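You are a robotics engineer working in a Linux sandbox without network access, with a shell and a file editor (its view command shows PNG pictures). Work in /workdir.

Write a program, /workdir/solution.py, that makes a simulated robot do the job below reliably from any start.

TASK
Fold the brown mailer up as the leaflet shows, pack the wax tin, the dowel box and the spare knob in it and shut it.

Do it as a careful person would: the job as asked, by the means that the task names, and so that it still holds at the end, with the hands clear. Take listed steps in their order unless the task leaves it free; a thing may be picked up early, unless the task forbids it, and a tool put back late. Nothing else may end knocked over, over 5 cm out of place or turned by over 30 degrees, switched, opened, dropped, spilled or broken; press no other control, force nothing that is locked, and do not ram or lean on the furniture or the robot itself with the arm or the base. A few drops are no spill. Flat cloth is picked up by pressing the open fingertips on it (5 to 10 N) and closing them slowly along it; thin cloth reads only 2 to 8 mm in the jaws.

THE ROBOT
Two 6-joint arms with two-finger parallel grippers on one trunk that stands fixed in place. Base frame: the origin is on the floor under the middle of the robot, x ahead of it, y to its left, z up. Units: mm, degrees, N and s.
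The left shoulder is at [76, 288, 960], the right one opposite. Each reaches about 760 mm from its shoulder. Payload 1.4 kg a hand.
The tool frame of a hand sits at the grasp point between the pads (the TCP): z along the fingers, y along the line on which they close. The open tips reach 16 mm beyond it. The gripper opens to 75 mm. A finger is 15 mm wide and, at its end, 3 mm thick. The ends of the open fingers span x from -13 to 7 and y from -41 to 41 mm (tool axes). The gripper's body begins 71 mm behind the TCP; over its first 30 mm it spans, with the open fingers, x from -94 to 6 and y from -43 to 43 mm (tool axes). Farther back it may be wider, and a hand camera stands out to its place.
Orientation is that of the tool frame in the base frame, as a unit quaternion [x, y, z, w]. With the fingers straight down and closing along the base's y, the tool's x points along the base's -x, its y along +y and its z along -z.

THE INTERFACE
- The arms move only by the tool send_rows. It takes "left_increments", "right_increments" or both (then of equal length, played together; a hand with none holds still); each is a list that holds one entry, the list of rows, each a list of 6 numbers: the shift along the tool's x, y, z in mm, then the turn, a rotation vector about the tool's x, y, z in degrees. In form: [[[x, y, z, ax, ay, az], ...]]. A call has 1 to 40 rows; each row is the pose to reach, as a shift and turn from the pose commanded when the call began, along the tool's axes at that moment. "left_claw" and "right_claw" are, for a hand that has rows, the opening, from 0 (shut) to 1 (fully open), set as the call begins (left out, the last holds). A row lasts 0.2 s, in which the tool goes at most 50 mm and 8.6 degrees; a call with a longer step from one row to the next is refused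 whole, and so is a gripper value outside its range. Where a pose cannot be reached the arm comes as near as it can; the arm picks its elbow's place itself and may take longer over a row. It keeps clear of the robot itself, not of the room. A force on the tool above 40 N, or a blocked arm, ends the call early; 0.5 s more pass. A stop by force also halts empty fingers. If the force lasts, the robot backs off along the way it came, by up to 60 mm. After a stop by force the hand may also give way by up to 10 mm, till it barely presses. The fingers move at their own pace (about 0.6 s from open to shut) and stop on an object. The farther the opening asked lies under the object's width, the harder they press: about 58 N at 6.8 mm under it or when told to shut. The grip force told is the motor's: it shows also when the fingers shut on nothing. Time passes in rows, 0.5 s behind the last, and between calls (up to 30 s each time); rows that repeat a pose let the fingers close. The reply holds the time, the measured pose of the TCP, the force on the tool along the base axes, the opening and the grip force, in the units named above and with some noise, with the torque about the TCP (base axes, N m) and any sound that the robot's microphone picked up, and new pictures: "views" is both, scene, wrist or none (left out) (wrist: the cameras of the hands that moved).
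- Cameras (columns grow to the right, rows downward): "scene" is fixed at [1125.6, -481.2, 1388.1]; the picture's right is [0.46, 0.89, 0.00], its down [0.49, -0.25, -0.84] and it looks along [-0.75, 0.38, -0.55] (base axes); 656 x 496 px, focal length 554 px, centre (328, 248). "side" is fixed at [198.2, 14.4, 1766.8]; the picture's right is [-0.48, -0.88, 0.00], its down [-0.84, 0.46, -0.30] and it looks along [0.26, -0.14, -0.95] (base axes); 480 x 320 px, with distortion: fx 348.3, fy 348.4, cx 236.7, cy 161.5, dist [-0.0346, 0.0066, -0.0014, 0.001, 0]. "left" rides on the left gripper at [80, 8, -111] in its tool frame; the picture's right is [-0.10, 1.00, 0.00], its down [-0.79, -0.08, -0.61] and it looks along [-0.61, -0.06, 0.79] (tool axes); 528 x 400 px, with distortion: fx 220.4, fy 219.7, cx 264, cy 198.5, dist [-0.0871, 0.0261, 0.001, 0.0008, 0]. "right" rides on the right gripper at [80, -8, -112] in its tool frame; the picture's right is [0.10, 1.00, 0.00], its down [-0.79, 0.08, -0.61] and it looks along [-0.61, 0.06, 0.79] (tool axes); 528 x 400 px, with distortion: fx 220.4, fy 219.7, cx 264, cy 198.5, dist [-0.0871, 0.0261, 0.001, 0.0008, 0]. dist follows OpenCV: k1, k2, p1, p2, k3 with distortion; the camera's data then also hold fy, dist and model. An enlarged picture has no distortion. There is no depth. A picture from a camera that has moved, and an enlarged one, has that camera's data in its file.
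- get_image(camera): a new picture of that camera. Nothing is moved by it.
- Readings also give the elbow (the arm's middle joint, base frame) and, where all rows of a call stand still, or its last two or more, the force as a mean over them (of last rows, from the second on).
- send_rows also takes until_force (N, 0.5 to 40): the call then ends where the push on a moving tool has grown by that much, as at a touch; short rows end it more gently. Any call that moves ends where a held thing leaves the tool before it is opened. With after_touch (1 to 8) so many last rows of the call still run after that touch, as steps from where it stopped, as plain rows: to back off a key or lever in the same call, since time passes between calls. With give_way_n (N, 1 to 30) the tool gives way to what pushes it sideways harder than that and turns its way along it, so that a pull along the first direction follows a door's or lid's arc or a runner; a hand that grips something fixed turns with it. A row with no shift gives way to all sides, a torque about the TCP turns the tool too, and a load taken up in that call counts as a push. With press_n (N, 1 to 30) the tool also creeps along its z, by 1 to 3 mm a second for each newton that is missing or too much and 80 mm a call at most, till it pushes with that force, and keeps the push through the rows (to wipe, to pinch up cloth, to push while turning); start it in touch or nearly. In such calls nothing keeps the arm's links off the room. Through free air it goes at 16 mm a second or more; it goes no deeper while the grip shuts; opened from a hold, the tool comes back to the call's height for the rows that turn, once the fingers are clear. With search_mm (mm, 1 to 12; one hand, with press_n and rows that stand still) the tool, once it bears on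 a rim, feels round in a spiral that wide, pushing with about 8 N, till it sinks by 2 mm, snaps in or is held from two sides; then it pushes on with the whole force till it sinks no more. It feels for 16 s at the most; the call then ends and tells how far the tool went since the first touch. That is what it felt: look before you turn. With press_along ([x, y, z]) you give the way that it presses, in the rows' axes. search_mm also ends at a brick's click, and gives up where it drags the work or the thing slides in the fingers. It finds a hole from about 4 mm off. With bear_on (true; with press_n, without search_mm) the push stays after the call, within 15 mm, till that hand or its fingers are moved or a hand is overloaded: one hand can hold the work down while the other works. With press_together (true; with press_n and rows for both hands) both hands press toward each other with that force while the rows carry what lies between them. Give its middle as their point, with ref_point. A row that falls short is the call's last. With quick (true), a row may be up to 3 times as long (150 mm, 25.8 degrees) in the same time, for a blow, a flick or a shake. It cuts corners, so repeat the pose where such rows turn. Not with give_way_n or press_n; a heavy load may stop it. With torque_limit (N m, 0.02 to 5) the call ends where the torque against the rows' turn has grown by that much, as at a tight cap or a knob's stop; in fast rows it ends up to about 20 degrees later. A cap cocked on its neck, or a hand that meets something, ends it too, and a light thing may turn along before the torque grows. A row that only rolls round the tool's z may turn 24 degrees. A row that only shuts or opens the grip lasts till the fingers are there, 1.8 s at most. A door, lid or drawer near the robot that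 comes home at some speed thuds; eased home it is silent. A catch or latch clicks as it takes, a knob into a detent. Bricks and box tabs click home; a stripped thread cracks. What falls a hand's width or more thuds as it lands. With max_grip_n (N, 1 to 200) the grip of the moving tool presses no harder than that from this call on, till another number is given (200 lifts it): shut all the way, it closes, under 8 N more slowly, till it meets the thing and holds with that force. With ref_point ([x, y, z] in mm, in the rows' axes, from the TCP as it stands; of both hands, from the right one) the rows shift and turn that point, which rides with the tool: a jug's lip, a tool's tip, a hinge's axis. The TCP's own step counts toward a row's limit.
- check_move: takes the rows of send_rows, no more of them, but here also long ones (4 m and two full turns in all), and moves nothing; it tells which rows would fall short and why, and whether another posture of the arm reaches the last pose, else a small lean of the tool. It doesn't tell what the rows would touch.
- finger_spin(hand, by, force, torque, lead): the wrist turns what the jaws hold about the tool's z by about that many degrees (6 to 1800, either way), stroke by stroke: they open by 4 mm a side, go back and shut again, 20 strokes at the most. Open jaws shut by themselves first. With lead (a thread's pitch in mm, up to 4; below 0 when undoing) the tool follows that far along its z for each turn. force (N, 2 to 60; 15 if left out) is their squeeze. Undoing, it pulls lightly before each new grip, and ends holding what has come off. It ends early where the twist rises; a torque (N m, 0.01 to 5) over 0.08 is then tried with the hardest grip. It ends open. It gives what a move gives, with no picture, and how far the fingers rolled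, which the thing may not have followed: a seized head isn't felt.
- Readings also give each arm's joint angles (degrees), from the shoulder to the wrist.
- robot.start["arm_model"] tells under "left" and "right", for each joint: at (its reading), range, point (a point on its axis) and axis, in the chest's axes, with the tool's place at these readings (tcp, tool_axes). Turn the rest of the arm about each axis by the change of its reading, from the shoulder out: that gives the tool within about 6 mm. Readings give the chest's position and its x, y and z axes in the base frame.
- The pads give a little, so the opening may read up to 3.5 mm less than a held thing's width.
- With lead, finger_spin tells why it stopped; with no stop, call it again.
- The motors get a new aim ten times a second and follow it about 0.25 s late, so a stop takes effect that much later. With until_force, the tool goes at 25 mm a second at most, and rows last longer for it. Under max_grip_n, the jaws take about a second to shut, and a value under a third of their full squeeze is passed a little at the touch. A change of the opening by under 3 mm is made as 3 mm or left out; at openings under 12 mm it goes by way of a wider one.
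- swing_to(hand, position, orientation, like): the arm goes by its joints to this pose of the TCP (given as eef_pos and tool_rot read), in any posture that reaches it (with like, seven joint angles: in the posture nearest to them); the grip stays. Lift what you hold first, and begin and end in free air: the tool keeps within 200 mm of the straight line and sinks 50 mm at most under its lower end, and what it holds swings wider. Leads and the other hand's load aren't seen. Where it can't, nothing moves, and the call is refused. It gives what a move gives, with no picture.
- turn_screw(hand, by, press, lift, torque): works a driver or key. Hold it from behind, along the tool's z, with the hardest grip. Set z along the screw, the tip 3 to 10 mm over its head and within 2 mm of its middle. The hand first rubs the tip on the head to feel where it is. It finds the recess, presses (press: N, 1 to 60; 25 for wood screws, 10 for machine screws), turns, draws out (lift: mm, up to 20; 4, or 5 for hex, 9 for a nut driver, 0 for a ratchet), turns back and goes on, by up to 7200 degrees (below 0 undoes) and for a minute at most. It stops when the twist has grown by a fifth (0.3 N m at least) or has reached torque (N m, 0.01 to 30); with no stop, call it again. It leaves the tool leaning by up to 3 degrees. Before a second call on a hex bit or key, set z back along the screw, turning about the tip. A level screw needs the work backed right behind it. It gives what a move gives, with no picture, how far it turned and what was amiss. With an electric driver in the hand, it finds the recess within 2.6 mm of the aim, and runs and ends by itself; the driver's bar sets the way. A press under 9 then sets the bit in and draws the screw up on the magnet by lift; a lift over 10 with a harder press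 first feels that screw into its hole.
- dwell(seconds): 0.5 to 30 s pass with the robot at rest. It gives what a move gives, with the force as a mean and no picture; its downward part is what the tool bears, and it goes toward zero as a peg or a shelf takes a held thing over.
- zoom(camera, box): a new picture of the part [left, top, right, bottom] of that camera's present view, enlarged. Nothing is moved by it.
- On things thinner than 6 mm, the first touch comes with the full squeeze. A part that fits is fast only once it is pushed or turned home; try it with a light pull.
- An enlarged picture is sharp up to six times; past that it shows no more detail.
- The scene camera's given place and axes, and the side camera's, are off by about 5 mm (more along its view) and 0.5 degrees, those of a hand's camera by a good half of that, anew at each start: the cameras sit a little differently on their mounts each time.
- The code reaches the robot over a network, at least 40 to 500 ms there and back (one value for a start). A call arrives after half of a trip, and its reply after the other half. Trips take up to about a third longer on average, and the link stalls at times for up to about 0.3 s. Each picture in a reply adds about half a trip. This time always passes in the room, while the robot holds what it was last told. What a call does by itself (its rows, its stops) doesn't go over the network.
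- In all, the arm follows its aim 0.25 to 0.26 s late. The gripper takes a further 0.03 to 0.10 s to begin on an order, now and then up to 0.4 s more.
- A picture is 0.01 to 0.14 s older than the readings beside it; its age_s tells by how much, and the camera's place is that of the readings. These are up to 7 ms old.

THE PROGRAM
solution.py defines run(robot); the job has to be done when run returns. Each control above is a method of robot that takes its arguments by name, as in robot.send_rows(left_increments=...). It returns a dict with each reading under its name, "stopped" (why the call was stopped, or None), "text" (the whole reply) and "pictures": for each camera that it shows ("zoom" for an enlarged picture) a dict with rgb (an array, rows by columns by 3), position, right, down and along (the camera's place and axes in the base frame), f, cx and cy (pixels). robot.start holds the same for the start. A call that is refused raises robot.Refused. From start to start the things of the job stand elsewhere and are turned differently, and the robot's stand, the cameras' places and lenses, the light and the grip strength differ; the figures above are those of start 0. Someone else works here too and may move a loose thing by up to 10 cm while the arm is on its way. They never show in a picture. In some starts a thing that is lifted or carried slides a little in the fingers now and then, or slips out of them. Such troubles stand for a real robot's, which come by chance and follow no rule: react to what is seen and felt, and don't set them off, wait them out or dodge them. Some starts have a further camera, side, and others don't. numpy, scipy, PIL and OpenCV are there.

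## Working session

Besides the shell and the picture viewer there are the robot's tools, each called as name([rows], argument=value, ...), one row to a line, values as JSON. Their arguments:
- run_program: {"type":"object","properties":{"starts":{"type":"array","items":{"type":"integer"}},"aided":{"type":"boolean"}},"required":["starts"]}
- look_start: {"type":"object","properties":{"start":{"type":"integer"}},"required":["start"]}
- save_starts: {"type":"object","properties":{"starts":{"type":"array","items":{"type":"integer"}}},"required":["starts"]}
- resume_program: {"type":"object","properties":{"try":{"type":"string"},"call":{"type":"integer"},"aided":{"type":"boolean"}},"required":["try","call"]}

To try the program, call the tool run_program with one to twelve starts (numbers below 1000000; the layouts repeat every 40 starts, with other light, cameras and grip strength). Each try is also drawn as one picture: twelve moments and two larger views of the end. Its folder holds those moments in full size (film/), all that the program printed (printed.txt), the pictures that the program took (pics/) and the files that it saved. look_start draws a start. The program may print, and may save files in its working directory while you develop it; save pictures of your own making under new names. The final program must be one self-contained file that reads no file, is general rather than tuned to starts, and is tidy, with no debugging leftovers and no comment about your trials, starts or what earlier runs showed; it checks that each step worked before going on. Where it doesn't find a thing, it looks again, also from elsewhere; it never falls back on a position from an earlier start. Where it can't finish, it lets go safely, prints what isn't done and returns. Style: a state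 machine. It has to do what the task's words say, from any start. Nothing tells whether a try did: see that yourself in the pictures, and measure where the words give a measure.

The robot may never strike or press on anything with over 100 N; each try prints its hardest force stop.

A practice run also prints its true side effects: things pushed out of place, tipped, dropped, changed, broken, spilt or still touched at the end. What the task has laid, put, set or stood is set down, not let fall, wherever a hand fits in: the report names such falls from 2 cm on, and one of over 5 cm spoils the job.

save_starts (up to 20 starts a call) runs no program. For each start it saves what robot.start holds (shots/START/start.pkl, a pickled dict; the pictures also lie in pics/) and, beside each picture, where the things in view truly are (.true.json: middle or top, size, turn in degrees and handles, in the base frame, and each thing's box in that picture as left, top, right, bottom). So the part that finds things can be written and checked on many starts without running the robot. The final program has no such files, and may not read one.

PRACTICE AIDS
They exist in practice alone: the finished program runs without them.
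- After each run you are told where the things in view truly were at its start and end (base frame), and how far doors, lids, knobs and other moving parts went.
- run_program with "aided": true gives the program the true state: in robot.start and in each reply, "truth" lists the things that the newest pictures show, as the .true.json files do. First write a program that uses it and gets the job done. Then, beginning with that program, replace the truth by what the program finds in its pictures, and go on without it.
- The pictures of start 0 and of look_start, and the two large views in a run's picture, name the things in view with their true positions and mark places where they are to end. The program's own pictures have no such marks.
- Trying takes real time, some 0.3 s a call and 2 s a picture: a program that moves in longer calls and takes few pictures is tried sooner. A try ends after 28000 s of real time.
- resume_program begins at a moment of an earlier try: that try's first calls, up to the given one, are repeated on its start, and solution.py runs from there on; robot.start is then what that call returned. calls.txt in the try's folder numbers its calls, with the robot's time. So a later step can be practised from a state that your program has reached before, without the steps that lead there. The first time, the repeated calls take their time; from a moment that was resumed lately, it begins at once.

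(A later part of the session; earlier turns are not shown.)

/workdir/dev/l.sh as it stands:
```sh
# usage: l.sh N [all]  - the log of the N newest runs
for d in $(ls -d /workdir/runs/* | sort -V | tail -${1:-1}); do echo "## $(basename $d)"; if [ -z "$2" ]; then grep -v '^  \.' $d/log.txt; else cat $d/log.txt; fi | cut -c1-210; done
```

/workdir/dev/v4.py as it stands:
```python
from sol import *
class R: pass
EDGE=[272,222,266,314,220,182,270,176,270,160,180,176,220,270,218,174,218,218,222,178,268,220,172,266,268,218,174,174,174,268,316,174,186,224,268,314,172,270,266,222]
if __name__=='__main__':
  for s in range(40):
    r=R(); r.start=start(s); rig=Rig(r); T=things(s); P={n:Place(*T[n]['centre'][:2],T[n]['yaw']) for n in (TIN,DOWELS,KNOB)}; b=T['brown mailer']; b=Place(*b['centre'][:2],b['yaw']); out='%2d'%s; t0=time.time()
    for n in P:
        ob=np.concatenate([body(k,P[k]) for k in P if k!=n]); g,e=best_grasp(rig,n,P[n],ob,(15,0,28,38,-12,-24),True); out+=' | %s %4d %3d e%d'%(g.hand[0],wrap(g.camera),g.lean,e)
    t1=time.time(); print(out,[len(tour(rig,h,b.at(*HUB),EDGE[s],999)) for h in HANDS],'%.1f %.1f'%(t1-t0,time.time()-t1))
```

```bash
cd /workdir; cat src/20_sight.py src/24_things.py src/26_eyes.py; ls runs | tail -20
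```

```text
# ------------------------------------------------------------------ pictures

CARD_TINT = .17  # by how much the card is browner than the table
GREY_TINT = -.12  # what is less brown than this is neither card nor table


def grid(*ranges):
    """All combinations of the values in these ranges, one in each row."""
    return np.stack(np.meshgrid(*ranges, indexing='ij'), -1).reshape(-1, len(ranges))


def around(middle, reach, step):
    count = int(np.ceil(reach / step))
    return middle + step * np.arange(-count, count + 1)


def ramp(values, zero, one):
    return np.clip((values - zero) / (one - zero), 0, 1)


def sample(image, pixels, outside=0.):
    """The image's values at these pixels."""
    flat = pixels.reshape(-1, 2).astype(np.float32)
    rows = np.concatenate([flat, np.zeros((-len(flat) % 1024, 2), np.float32)]).reshape(-1, 1024, 2)
    values = cv2.remap(image, rows, None, cv2.INTER_LINEAR, borderValue=outside)
    return values.ravel()[:len(flat)].reshape(pixels.shape[:-1])


class Sight:
    """An undistorted picture, whose colours are told as logarithms against the table's."""

    def __init__(self, camera, picture, table_tint=None):
        self.camera, self.position = camera, vec(*picture['position'])
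        self.axes = Rotation.from_matrix(np.array([picture[axis] for axis in ('right', 'down', 'along')]).T).as_matrix()
        self.lens = np.array([[picture['f'], 0, picture['cx'] - .5],
                              [0, picture.get('fy', picture['f']), picture['cy'] - .5], [0, 0, 1]])
        rgb = cv2.undistort(np.ascontiguousarray(picture['rgb']), self.lens, vec(*picture.get('dist', [0] * 5)))
        red, green, blue = cv2.split(np.log(cv2.GaussianBlur(rgb.astype(np.float32), (0, 0), .8) + 4))
        light, red, yellow = (red + green + blue) / 3, red - green, green - blue
        tint = 1.5 * red + .5 * yellow
        self.table_tint = self.commonest_tint(tint, light) if table_tint is None else table_tint
        table = (abs(tint - self.table_tint) < .04) & (light > 3.8)
        self.light, self.red, self.yellow = (
            image - (float(np.median(image[table])) if table.any() else 0.) for image in (light, red, yellow))
        self.tint = tint - float(self.table_tint)
        self.card = np.where(self.tint > GREY_TINT, 2 * ramp(self.tint, .04, .13) - 1, np.float32(0))

    def commonest_tint(self, tint, light):
        """The table's tint: that which, together with the card's, covers most of the table."""
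        pixels = self.project(grid(np.arange(320, 660, 6), np.arange(-500, 500, 6), [TABLE]))
        tints = sample(tint, pixels)[sample(light, pixels) > 3.8]
        levels = np.arange(-.1, .8, .005)[:, None]
        count = lambda level: np.exp(-((tints - level) / .025) ** 2).sum(1)
        return levels[np.argmax(count(levels) + .7 * count(levels + CARD_TINT)), 0]

    def nudge(self, by):
        self.position, self.axes = self.position + by[:3], spin(by[3:]) @ self.axes

    def project(self, points):
        rays = (points - self.position) @ (self.axes @ self.lens.T)
        return rays[..., :2] / np.maximum(rays[..., 2:], 1e-3)

    def rays(self, pixels):
        """The lines of sight through these pixels, each 1 mm deep."""
        return np.c_[pixels, np.ones(len(pixels))] @ (self.axes @ np.linalg.inv(self.lens)).T


def sweep(evidence, xs, ys, yaws):
    """The best of these places for a thing, and its score there.

    Each piece of evidence is a sight, an image of it, points of the thing and their weights.
    """
    shifts, best = grid(xs, ys, [TABLE]).astype(np.float32), (-np.inf, None)
    for yaw in yaws:
        turn, scores = spin(yaw * Z), np.zeros(len(shifts))
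        for sight, image, points, weights in evidence:
            matrix = sight.axes @ sight.lens.T
            rays = (((shifts - sight.position) @ matrix).astype(np.float32)[:, None]
                    + (points @ turn.T @ matrix).astype(np.float32))
            scores += sample(image, rays[..., :2] / np.maximum(rays[..., 2:], 1e-3)) @ weights
        if scores.max() > best[0]:
            best = scores.max(), Place(*shifts[np.argmax(scores), :2], yaw)
    return best[1], best[0]


# ------------------------------------------------------------------ seeing the other things

TIN, DOWELS, KNOB = 'wax tin', 'dowel box', 'spare knob'


def patch(inside, outside, height):
    """Points and weights that score 1 where a colour fills the inside and is missing from the outside."""
    points = np.concatenate([inside, outside])
    return (np.c_[points, np.full(len(points), height)],
            np.r_[np.full(len(inside), 1 / len(inside)), np.full(len(outside), -1 / len(outside))])


def rings(*radii):
    return [(radius * cos(angle), radius * sin(angle)) for radius in radii for angle in range(0, 360, 30)]


def whiteness(sight):
    return ramp(-sight.tint, .05, .15) * ramp(sight.light, -.2, .3)


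def marks(name, sight):
    """The colours that the top of a thing shows in this sight, and where it shows them."""
    if name == TIN:
        return [(sight, ramp(-sight.red, .15, .45), *patch(rings(15, 20), rings(26, 31), 20))]
    if name == KNOB:
        reddish = ramp(sight.red - .5 * sight.yellow, .08, .2)
        return [(sight, reddish, *patch(rings(7, 14), rings(20, 26), 16))]
    lengthwise = np.linspace(-27, 27, 7)
    stripe, stripe_rim = grid(lengthwise, (12, 16)), np.r_[grid(lengthwise, (5, 23)), grid((-37, -33, 33, 37), (12, 16))]
    label, label_rim = grid(lengthwise, (-16, -5, 6)), np.r_[grid(lengthwise, (-23, 14)), grid((-34, 34), (-14, -5, 4))]
    return [(sight, ramp(-sight.yellow, .35, .7), *patch(stripe, stripe_rim, 20)),
            (sight, whiteness(sight) / 2, *patch(label, label_rim, 20))]


def find_thing(name, sights, near=None, reach=130):
    """The thing's place, on the whole table or near a point, or None."""
    evidence = [mark for sight in sights for mark in marks(name, sight)]
    xs, ys = ((np.arange(170, 800, 7), np.arange(-600, 600, 7)) if near is None else
              (around(near[0], reach, 5), around(near[1], reach, 5)))
    place, _ = sweep(evidence, xs, ys, range(0, 360, 20) if name == DOWELS else [0])
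    for reach, step in ((10, 2.5), (3, .75)):
        yaws = around(place.yaw, 2 * reach, 2 * step) if name == DOWELS else [0]
        place, score = sweep(evidence, around(place.origin[0], reach, step), around(place.origin[1], reach, step), yaws)
    return place if score > .45 else None


def bare_table(sight):
    """1 where the sight shows the table, and -1 where it shows the floor or something else as grey."""
    return ((abs(sight.tint) < .08) & (sight.light > -.7)).astype(np.float32) - (sight.tint < GREY_TINT)


def find_edge(sights):
    """The x of the table's near edge."""
    ys = np.arange(-480, 481, 20)
    points, weights = patch(grid((4, 12, 24), ys), grid((-4, -12, -24), ys), 0)
    evidence = [(sight, bare_table(sight), points, weights) for sight in sights]
    return sweep(evidence, np.arange(120, 400, 2), [0], [0])[0].origin[0]


def on_leaflet(across, up):
    """Points on the leaflet, a white A3 card that leans back by 30 degrees."""
    return grid(across, up) @ vec((0, 1, 0), (sin(30), 0, cos(30)))


def find_leaflet(sights):
    """Points that cover the leaflet, which is told by its foot on the table; none if it isn't seen."""
    across = np.linspace(-195, 195, 11)
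    face = on_leaflet(across, (6, 16, 40, 120))
    table = np.r_[grid((-22, -8), across, [0]), grid((0, 15), (-235, -222, 222, 235), [0])]
    points = np.r_[face, table]
    signs = np.r_[np.ones(len(face)), -np.ones(len(table))] / len(points)
    evidence = [(sight, whiteness(sight) - bare_table(sight).clip(0), points, signs) for sight in sights]
    place, _ = sweep(evidence, np.arange(450, 950, 12), np.arange(-300, 300, 30), range(-25, 26, 5))
    x, y, _ = place.origin
    place, score = sweep(evidence, around(x, 15, 3), around(y, 40, 8), around(place.yaw, 6, 1.5))
    cover = on_leaflet(np.linspace(-215, 215, 19), np.linspace(0, 300, 13))
    return place.origin + cover @ place.axes.T if score > .4 else np.zeros((0, 3))


# ------------------------------------------------------------------ the cameras and their calibration

ARM_DOUBT = np.r_[[2] * 6, 4, 4, 4, 2, 2, 2, [1] * 6, 3, 3, 3, .4, .4, .4]  # as Arm.errors
STAND_DOUBT = np.r_[[1e-3] * 18, 5, 5, 9, .5, .5, .5]
ROUGH_SLACK = vec(10, 10, 10, 3, 3, 3)
SCATTER = vec(.4, .4, .4, .07, .07, .07)  # what is left of a camera's error when all of these are known

# A camera's place as it is given, and the hand that carries it.
Mount = namedtuple('Mount', 'camera position axes tcp tool sensitivity')
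# A camera's place in the blank's frame as a picture shows it, and the root of the information on that.
Fix = namedtuple('Fix', 'mount position axes weight')


def leaning(camera, lean, sideways=0):
    """The hand leaned toward its camera; its jaws are level unless it also leans sideways."""
    return spin(camera * Z) @ spin(lean * Y) @ spin(sideways * X) @ upright(0)


def viewpoint(target, distance, axes):
    """The aim from which a hand's camera sees the target past the fingers."""
    return Aim(target - axes @ (distance * vec(-sin(16), 0, cos(16)) + vec(80, 0, -127)), axes)


class Eyes:
    """Takes the pictures, and learns from the flat blank where the cameras and the hands truly are."""

    def __init__(self, rig):
        self.rig, self.tints = rig, {}
        self.stands = [camera for camera in rig.robot.start['pictures'] if camera not in HANDS]
        self.errors = {camera: np.zeros(24) for camera in self.stands}
        self.errors.update({hand: arm.errors for hand, arm in rig.arms.items()})

    def true_pose(self, mount):
        errors = self.errors[mount.camera]
        error = mount.sensitivity @ errors[:18]
        twist = spin(error[3:])
        return (mount.tcp + error[:3] + twist @ (mount.position - mount.tcp + mount.tool @ errors[18:21]),
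                twist @ spin(mount.tool @ errors[21:]) @ mount.axes)

    def develop(self, camera, picture):
        sight = Sight(camera, picture, self.tints.get(camera))
        self.tints[camera] = sight.table_tint
        carrier = ((*self.rig.read_pose(camera), self.rig.arms[camera].sensitivity(self.rig.joints(camera)))
                   if camera in HANDS else (sight.position, sight.axes, np.zeros((6, 18))))
        sight.mount = Mount(camera, sight.position, sight.axes, *carrier)
        sight.position, sight.axes = self.true_pose(sight.mount)
        return sight

    def take(self, camera):
        return self.develop(camera, self.rig.call('get_image', camera=camera)['pictures'][camera])

    def take_close(self, camera, points):
        """An enlarged picture of these points and their surroundings, or a whole one if they fill it."""
        lens = self.rig.robot.start['pictures'][camera]
        position, axes = lens['position'], np.array([lens['right'], lens['down'], lens['along']]).T
        if camera in HANDS:
            tcp, tool = self.rig.pose(camera)
            first = self.rig.read_pose(camera, self.rig.robot.start)
            position, axes = tcp + tool @ first[1].T @ (position - first[0]), tool @ first[1].T @ axes
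        rays = (points - position) @ axes
        pixels = lens['f'] * rays[:, :2] / np.maximum(rays[:, 2:], 1) + (lens['cx'], lens['cy'])
        margin, size = 55 * lens['f'] / np.median(rays[:, 2]), vec(*lens['rgb'].shape[1::-1])
        low, high = np.clip(pixels.min(0) - margin, 0, size), np.clip(pixels.max(0) + margin, 0, size)
        if (high - low).min() < 30 or ((high - low) / size).max() > .85:
            return self.take(camera)
        reply = self.rig.call('zoom', camera=camera, box=[int(edge) for edge in (*low, *high)])
        return self.develop(camera, reply['pictures']['zoom'])

    @staticmethod
    def fix(blank, sight, turn):
        """Where the sight's camera is, told by the blank's outline; None if that isn't clear."""
        blank = copy.deepcopy(blank)
        if turn:
            aim_roughly(blank, sight, turn)
        information = fit(blank, [sight], doubt(.01, .01), ROUGH_SLACK, (20, 12, 8, 5, 3, 2, 2))[-6:, -6:]
        votes, _ = agreement(blank, [sight])
        if len(votes) < 50 or votes.mean() < .5:
            return None
        scatter = np.linalg.inv(information + 1e-6 * np.eye(6)) + np.diag(SCATTER ** 2)
        return Fix(sight.mount, blank.box.local(sight.position), blank.box.axes.T @ sight.axes,
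                   np.linalg.inv(np.linalg.cholesky(scatter)))

    def adjust(self, blank, fixes):
        """Finds the errors, and the blank's place, that explain the fixes. Returns how far off each stays."""
        cameras = list(self.errors)
        prior = np.concatenate([[1e-4] * 3] + [(ARM_DOUBT if camera in HANDS else STAND_DOUBT) ** -2.
                                               for camera in cameras])
        for turn in range(6):
            known = np.concatenate([np.zeros(3), *self.errors.values()])
            information, pull, misses = np.diag(prior), -prior * known, []
            for fix in fixes:
                mount, box = fix.mount, blank.box
                position, axes = self.true_pose(mount)
                miss = fix.weight @ np.r_[box.at(*fix.position) - position, turn_of(box.axes @ fix.axes @ axes.T)]
                lever, slopes = np.eye(6), np.zeros((6, len(prior)))
                lever[:3, 3:] = -skew(position - mount.tcp) * RAD
                slopes[:2, :2], slopes[:, 2] = -np.eye(2), -np.r_[np.cross(Z, position - box.origin) * RAD, Z]
                first = 3 + 24 * cameras.index(mount.camera)
                slopes[:, first:first + 24] = np.c_[lever @ mount.sensitivity, block_diag(mount.tool, mount.tool)]
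                slopes = fix.weight @ slopes
                misses.append(np.linalg.norm(miss))
                trust = 1 / (1 + (misses[-1] / 4) ** 2) if turn > 1 else 1
                information += trust * slopes.T @ slopes
                pull += trust * slopes.T @ miss
            step = np.linalg.solve(information, pull)
            blank.state[:3] += step[:3]
            for errors, change in zip(self.errors.values(), step[3:].reshape(-1, 24)):
                errors += change
        return np.array(misses)


def tour(rig, hand, target, count=17):
    """Views of the target from postures of the arm that are as unlike each other as can be, in a handy order."""
    aims, postures = [], []
    for camera, lean, sideways, distance in grid(np.arange(55, 200, 18), (-10, 8, 26, 42), (-24, 0, 24), (235, 330)):
        aim = viewpoint(target, distance, leaning(camera * OUTWARD[hand], lean, sideways))
        (q,), margin = rig.postures(hand, [aim])
        middles, radii = rig.arms[hand].balls(q, OPEN)
        if (margin > 14 and (middles[:, 2] - radii).min() > TABLE + 45
                and rig.room(hand, q, OPEN, rig.obstacles).min() > 40):
            aims.append(aim)
            postures.append(q)
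    apart = cdist(postures, postures)
    chosen = [int(np.argmin(cdist([rig.joints(hand)], postures)))]
    while len(chosen) < min(count, len(aims)):
        chosen.append(int(np.argmax(apart[chosen].min(0))))
    order = [chosen.pop(0)]
    while chosen:
        order.append(chosen.pop(np.argmin(apart[order[-1], chosen])))
    return [aims[k] for k in order]
047_start9
048_start9
049_start9
050_start9
051_start9
052_start9
053_start9
054_start9
055_start9
056_start3
057_start3
058_start3
059_start12
059_start3
060_start12
060_start22
060_start3
060_start6
061_start3
062_start3
```

```bash
cd /workdir; sh dev/l.sh 1 all | cut -c1-170 | head -60; ls runs/062_start3 | head -80 | tr '\n' ' '; cat dev/dry.py; cat dev/cl.py
```

```text
## 062_start3
  . 331 hold_side.go l w44 e[0 0 0] F[-2  2  0] 411,-2,-91 fw=89 bw=84 rfe=93 rbe=90 rlw=20 lfe=93 lbe=91
  . 333 hold_side.grip l w1 e[0 0 0] F[0 0 2] 411,-2,-91 lfe=91
  . 335 hold_side.go l w1 e[-1  0  2] F[-2  1 15] 411,-2,-91
  . 338 roll_side.go l w1 e[-1  3 -1] F[-4  4 14] 412,5,-91 lfe=87 lbe=87 low=23
  . 342 roll_side.go r w0 e[ 0 -1 -1] F[ 1  0 -2] 412,5,-91
  . 345 roll_side.move r w0 e[ 0 -2 -3] F[ 0  0 -1] l w1 e[ 0 -1  1] F[-4  1  9] 413,-4,-91 row=44 lfe=90 lbe=90 low=10
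  . 348 roll_side.go r w0 e[-1 -3 -3] F[ 2 -2 -3] 413,-4,-92 row=72
  . 351 roll_side.go r w30 e[ -1 -10  -6] F[ 2 -2 -2] 412,-3,-92 rlw=46 row=77 lfe=92
  . 354 roll_side.go r w30 e[  1 -18  -8] F[-1 -9  5] 414,4,-91 rfe=112 rbe=97 rlw=86 row=91 lbe=93
  . 357 roll_side.go r w29 e[  1 -20  -1] F[ -2 -10  11] 414,4,-91 rlw=129 rwt=10 riw=8
  . 360 roll_side.go r w29 e[  3 -27   6] F[ -3 -11  18] 414,4,-91 rfe=118 rbe=101 rwt=32 riw=2
  . 363 roll_side.go r w0 e[ 2 -7  1] F[ 1 -1  3] 414,4,-91 rfe=108 rbe=96 rwt=28 riw=9
  . 366 roll_side.go r w0 e[-23 -14 -10] F[ 1 -2  3] 414,4,-91 rfe=98 rbe=93
  . 369 roll_side.go r w0 e[-25 -15  -9] F[-1 -2  8] 414,4,-91
  . 372 roll_side.go r w0 e[-25 -16  -7] F[-3 -3 19] 414,4,-91
  . 375 roll_side.go r w24 e[-23 -29  -2] F[ -7 -11  21] 414,5,-91 rfe=119 rbe=99 rwt=22 riw=3
  . 378 roll_side.back_off r w25 e[-1 -7 -1] F[2 0 0] 414,5,-92 rfe=93 rbe=91 rwt=14 riw=0 lfe=94
  . 380 run.let_go l w30 e[1 1 0] F[-1  1  0] 416,16,-93 row=83 rwt=16 riw=2 lfe=96 lbe=91
  . 382 run.let_go l w30 e[ 1 -1 -2] F[ 0  0 -2] 430,58,-99 fw=82 rlw=91 row=57 rwt=15 lfe=93
LOOK 16 n388 t782 q0.46 423,59,-99.5 d[ 2.4 -0.1 -0.5] fw=82-1 rlw=91-69! row=51-1 rwt=14+26! low~8 (3s)
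  . 391 hold_side.go r w44 e[5 3 4] F[-1  0  5] 429,58,-99 bw=60 lid=38 rlw=94 row=38
  . 393 hold_side.grip r w1 e[4 2 3] F[0 0 5] 435,59,-97 bw=62 lid=30 rlw=77 row=40
  . 395 hold_side.go r w1 e[4 1 3] F[ 1 -1 11] 435,59,-97 fw=86 bw=58 lid=35 rfe=90
  . 398 roll_side.go r w1 e[ 0 -5 -2] F[ 2 -1  5] 425,55,-94 bw=66 lid=25 rfe=80 rlw=67 row=38
g:2063 run:2074 roll_side:1286 swing:304 go:377 move:337 command:189  Trouble('a hand cannot reach [ 401.  221. 1001.]')
END n398 t800 real141
calls.txt f331_scene.jpg f333_scene.jpg f335_scene.jpg f337_scene.jpg f338_left.jpg f341_scene.jpg f342_left.jpg f344_scene.jpg f345_left.jpg f347_scene.jpg f348_left.jpg f350_scene.jpg f351_left.jpg f353_scene.jpg f354_left.jpg f356_scene.jpg f357_left.jpg f359_scene.jpg f360_left.jpg f362_scene.jpg f363_left.jpg f365_scene.jpg f366_left.jpg f368_scene.jpg f369_left.jpg f371_scene.jpg f372_left.jpg f374_scene.jpg f375_left.jpg f377_scene.jpg f378_left.jpg f380_scene.jpg f382_scene.jpg f391_scene.jpg f393_scene.jpg f395_scene.jpg f397_scene.jpg f398_right.jpg film film.png log.txt looks.pkl pics printed.txt solution.py start.pkl """Kinematic dry run of the state machine: reach, arm-arm, beam, leaflet and table clearance."""
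import sol, sys, collections
from sol import *
from v4 import EDGE
LEAF=pickle.load(open("/workdir/dev/leaf.pkl","rb")); LEAF[33]=(696,-150,0)
LIM=5
class Refused(Exception): pass
class Fake:
    Refused=Refused
    def __init__(s,n,rng):
        s.start=dict(start(n)); s.rng=rng; s.edge=EDGE[n%40]; s.t=0; s.worst={}; s.r={k:v for k,v in s.start.items() if k not in ('pictures','arm_model')}
        s.arms={h:Arm(s.start['arm_model'][h],vec(*s.start['chest position'])) for h in HANDS}; s.held={}
        s.cmd={h:(vec(*s.r[h+'_eef_pos']),Rotation.from_quat(s.r[h+'_tool_rot']).as_matrix()) for h in HANDS}; s.q={h:vec(*s.r[h+'_joint angles'])[JOINTS]*RAD for h in HANDS}
    def note(s,kind,v,lim):
        f=sys._getframe(1); names=[]
        while f: names.append(f.f_code.co_name); f=f.f_back
        names=[n for n in names if n not in ('note','send_rows','call','play','move','go','<module>','run','one','<lambda>','grip','shift')]
        key=(kind,'<'.join(names[:3]))
        if v<lim: s.worst[key]=min(s.worst.get(key,999),v)
        return names
    def balls(s,h):
        a=s.job.rig.arms[h]; q2=s.q[h]
        m,r=a.balls(q2,s.r[h+'_gripper_width']); p=a.forward(q2)[3]
        return np.r_[m,np.linspace(p[1],p[2],5)[1:-1]],np.r_[r,[38]*3]
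    def send_rows(s,**k):
        hands=[h for h in HANDS if h+'_increments' in k]; base=dict(s.cmd); n=len(k[hands[0]+'_increments'][0]); assert n<=40
        for h in hands:
            if h+'_claw' in k: s.r[h+'_gripper_width']=max(75*k[h+'_claw'],s.held.get(h,0))
        for i in range(n):
            for h in hands:
                row=vec(*k[h+'_increments'][0][i]); new=base[h][0]+base[h][1]@row[:3],base[h][1]@spin(row[3:])
                assert np.linalg.norm(new[0]-s.cmd[h][0])<50.01 and np.linalg.norm(turn_of(new[1].T@s.cmd[h][1]))<8.61
                s.cmd[h]=new; q,m=s.arms[h].inverse(*new,s.q[h]); m=s.arms[h].margin(q) if m else -99; s.note('jump',-np.abs(q-s.q[h]).max()/RAD,-35); s.q[h]=q; L=s.arms[h].limits; names=s.note('limit %s j%d'%(h,np.argmin(np.minimum(q-L[:,0],L[:,1]-q))),m,LIM)
            B={h:s.balls(h) for h in HANDS}
            s.note('arms',(cdist(B[LEFT][0],B[RIGHT][0])-B[LEFT][1][:,None]-B[RIGHT][1]).min(),8)
            for h in hands:
                m,r=B[h]; d=(np.linalg.norm(m-np.clip(m,*BEAM),axis=1)-r)[:-3]; s.note('beam %s b%d'%(h,d.argmin()),d.min(),5)
                s.note('table',(m[6:,2]-r[6:]).min()-TABLE,-25*('push_front_up' in names))
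                s.note('leaflet',(cdist(m,s.job.leaflet).min(1)-r).min(),12)
                if 'swing' in names or 'swing_apart' in names:
                    ob=s.job.rig.obstacles
                    if len(ob): s.note('things',(cdist(m,ob).min(1)-r).min(),0)
        s.t+=.2*n+.7
        for h in hands:
            s.r[h+'_eef_pos'],s.r[h+'_tool_rot']=s.cmd[h][0],Rotation.from_matrix(s.cmd[h][1]).as_quat(); j=np.zeros(7); j[JOINTS]=s.q[h]/RAD; s.r[h+'_joint angles']=j
        return dict(s.r,stopped=None,text='click')
    def swing_to(s,**k): return dict(s.r,stopped=None,text='')
    def dwell(s,seconds): s.t+=seconds; return dict(s.r,stopped=None,text='')
class FEyes:
    stands=[]
    def take(s,c): return None
class Dry(Job):
    def survey(j):
        j.edge=j.rig.robot.edge; j.note_obstacles()
        for h in HANDS:
            j.rig.park(OTHER[h])
            for aim in tour(j.rig,h,j.mailer.box.at(*HUB))+[lookout(h)]: j.rig.swing(h,aim,OPEN,hold=2)
        j.rig.swing_apart({h:lookout(h) for h in HANDS}); return j.clear
    def glance(j,hands,reach=35):
        rng=j.rig.robot.rng
        for c,(_,l,_) in j.unsure.items(): j.mailer[c]=max(l,min(j.mailer[c],20)+8) if c==FRONT and l<15 else l+rng.uniform(-3,3)
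        if len(hands)>1: j.mailer.state[:3]+=rng.normal(0,1,3)*(vec(8,8,2) if j.mailer[BACK]<45 or abs(j.mailer[FRONT]-42)<5 else vec(2,2,.7))
        j.unsure={}; j.note_obstacles(); return True
def one(n,skip=False):
    rng=np.random.default_rng(n); rb=Fake(n%40,rng); j=rb.job=Dry(rb); j.eyes=FEyes(); T=things(n%40); P={k:Place(*T[k]['centre'][:2],T[k]['yaw'] if k==DOWELS else 0) for k in BERTHS}
    b=T['brown mailer']; j.mailer.box=Place(*b['centre'][:2],b['yaw'])
    for h in HANDS: j.rig.arms[h].errors[:]=rng.normal(0,1,24)*ARM_DOUBT*.6; j.rig.settle(h)
    lf=Place(*LEAF[n%40]); j.leaflet=lf.origin+on_leaflet(np.linspace(-215,215,19),np.linspace(0,300,13))@lf.axes.T
    last=[None]; out=[]
    def ft(name,sights,near=None,reach=0): last[0]=name; return P[name]
    def pu(rig,at,g): rb.held[g.hand]=g.across-1; last.append((g.camera,P[last[0]].yaw,last[0])); _pu(rig,at,g)
    def sd(rig,at,g): c,y,nm=last[-1]; _sd(rig,at,g); rb.held[g.hand]=0; P[nm]=Place(*at[:2],y+g.camera-c if nm==DOWELS else 0)
    sol.find_thing,sol.pick_up,sol.set_down=ft,pu,sd; sol.print=lambda s: out.append(s)
    class S:
        def project(s,p): return p
    sol.bare_table=lambda s:None; sol.sample=lambda im,p,o=0:(p[:,0]>rb.edge)*1.; j.eyes.take=lambda c:S()
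    if skip: j.edge=rb.edge; j.survey=j.clear; j.note_obstacles()
    if skip=='late':
        j.survey=j.square_front; j.mailer.box=Place(FOLDING.origin[0]+rng.uniform(-15,15),rng.uniform(-15,15),-90+rng.uniform(-6,6)); j.mailer[FRONT]=42; j.mailer[BACK]=71
        P.update({TIN:Place(430,440,0),KNOB:Place(430,-440,0),DOWELS:Place(520,-420,200)}); j.things=dict(P); j.note_obstacles()
    j.run(); return rb,j,out
_pu,_sd=sol.pick_up,sol.set_down
def job(a):
    rb,j,out=one(*a); return a[0],rb.t,rb.worst,out,{k:v for k,v in j.tries.items() if v>1}
if __name__=='__main__':
    from multiprocessing import Pool
    W=collections.defaultdict(list)
    for n,t,worst,out,tries in Pool(2).imap(job,[(n,sys.argv[2] if len(sys.argv)>2 else '') for n in eval(sys.argv[1])]):
        c=collections.Counter(re.sub(r'\[.*','',o) for o in out if not o.startswith('The mailer is f'))
        if c or tries.get('turn the blank',0)>5: print(n,'e%d t%d'%(EDGE[n%40],t),tries,dict(c),[o for o in out if '[' in o][:1])
        for k,v in worst.items(): W[k].append((round(v),n))
    for k,v in sorted(W.items()): print(*k,len(v),sorted(v)[:3])
"""clearance search in the mock: best hand orientation for a tip position (sampled points against the hand's planes)"""
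from mk import *
import mujoco, itertools
from scipy.spatial import ConvexHull
def setup(rig,**ang):
    r=rig.robot
    for n,a in ang.items(): r.d.qpos[r.m.joint(n).qposadr[0]]=np.radians(a)
    mujoco.mj_kinematics(r.m,r.d)
def put(rig,hand,aim,width,q=None):
    r=rig.robot; q,mg=rig.arms[hand].inverse(aim.at-aim.axes@aim.point,aim.axes,q)
    r.d.qpos[r.jq[hand]]=q-r.kin[hand].at
    for f in 'ab': r.d.qpos[r.m.joint(hand+f).qposadr[0]]=width/2000
    mujoco.mj_kinematics(r.m,r.d); return mg
_S={}
def sampled(r,n):
    if n not in _S:
        p=r.shape[n][0]; h=ConvexHull(p); out=[]; gap=25 if n=='beam' else 7 if '_' in n or n in('base','lid') else 12
        for t in h.simplices:
            a,b,c=p[t]; k=int(max(np.linalg.norm(a-b),np.linalg.norm(a-c),np.linalg.norm(b-c))/gap)+1
            out+=[a+(b-a)*i/k+(c-a)*j/k for i in range(k+1) for j in range(k+1-i)]
        out=np.array(out); _,i=np.unique((out/(gap*.7)).round(),axis=0,return_index=True)
        _S[n]=np.vstack([out[i],p]),np.unique(h.equations.round(5),axis=0)
    return _S[n]
def frame(r,n): b=r.d.body(r.m.geom(n).bodyid[0]); return b.xpos*1000,b.xmat.reshape(3,3)
def world(rig,hand,ignore=()):
    """the points of everything but this arm"""
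    r=rig.robot; P=[];N=[]
    for n in r.shape:
        if n.startswith(hand) and '_' not in n or n in ignore or n[-1]=='1' and n[-2] not in 'ab': continue
        p,R=frame(r,n); x=sampled(r,n)[0]@R.T+p; P.append(x); N+=[n]*len(x)
    return np.vstack(P),np.array(N)
def join(*ws): return np.vstack([w[0] for w in ws]),np.concatenate([w[1] for w in ws])
def clear(rig,hand,aim,W,width=0,tips=(),cap=40):
    """tips: panels that the fingers may touch"""
    r=rig.robot; mg=put(rig,hand,aim,width)
    if mg<0: return -99,'reach',mg
    P,N=W; best=(cap,''); ok=~np.isin(N,tips)
    for a in r.shape:
        if not a.startswith(hand) or '_' in a or a==hand+'1': continue
        p,R=frame(r,a); pts=r.shape[a][0]@R.T+p; E=sampled(r,a)[1]; fin=a[-2:] in('a0','b0','a1','b1')
        if a[-2:] not in('a0','b0'): best=min(best,(pts[:,2].min()-740,a[len(hand):]+'|table'))
        near=((P>pts.min(0)-cap)&(P<pts.max(0)+cap)).all(1)
        if fin: near&=ok
        if near.any():
            g=(((P[near]-p)@R)@E[:,:3].T+E[:,3]).max(1); best=min(best,(g.min(),a[len(hand):]+'|'+N[near][g.argmin()]))
    return *best,mg
def aim_of(box,hand,at,p): side=side_of(box,hand); return Aim(box.at(side*at[0],*at[1:]),box.hand(side*p[0],p[1],bearing(side,p[2])))
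def search(rig,hand,box,at,W,lx,ly,cam,top=3,**k):
    out=[]
    for p in itertools.product(lx,ly,cam):
        g,who,mg=clear(rig,hand,aim_of(box,hand,at,p),W,**k)
        out.append((min(g,2*mg),p,g,who,mg))
    out.sort(key=lambda o:-o[0]); return ' ; '.join('%s %.0f %s m%.0f'%o[1:] for o in out[:top])
def still(pose=(385,0,-90),**ang):
    robot=Mock(pose,edge=160); rig=begin(robot); setup(rig,**ang); return rig,Place(*pose)
```

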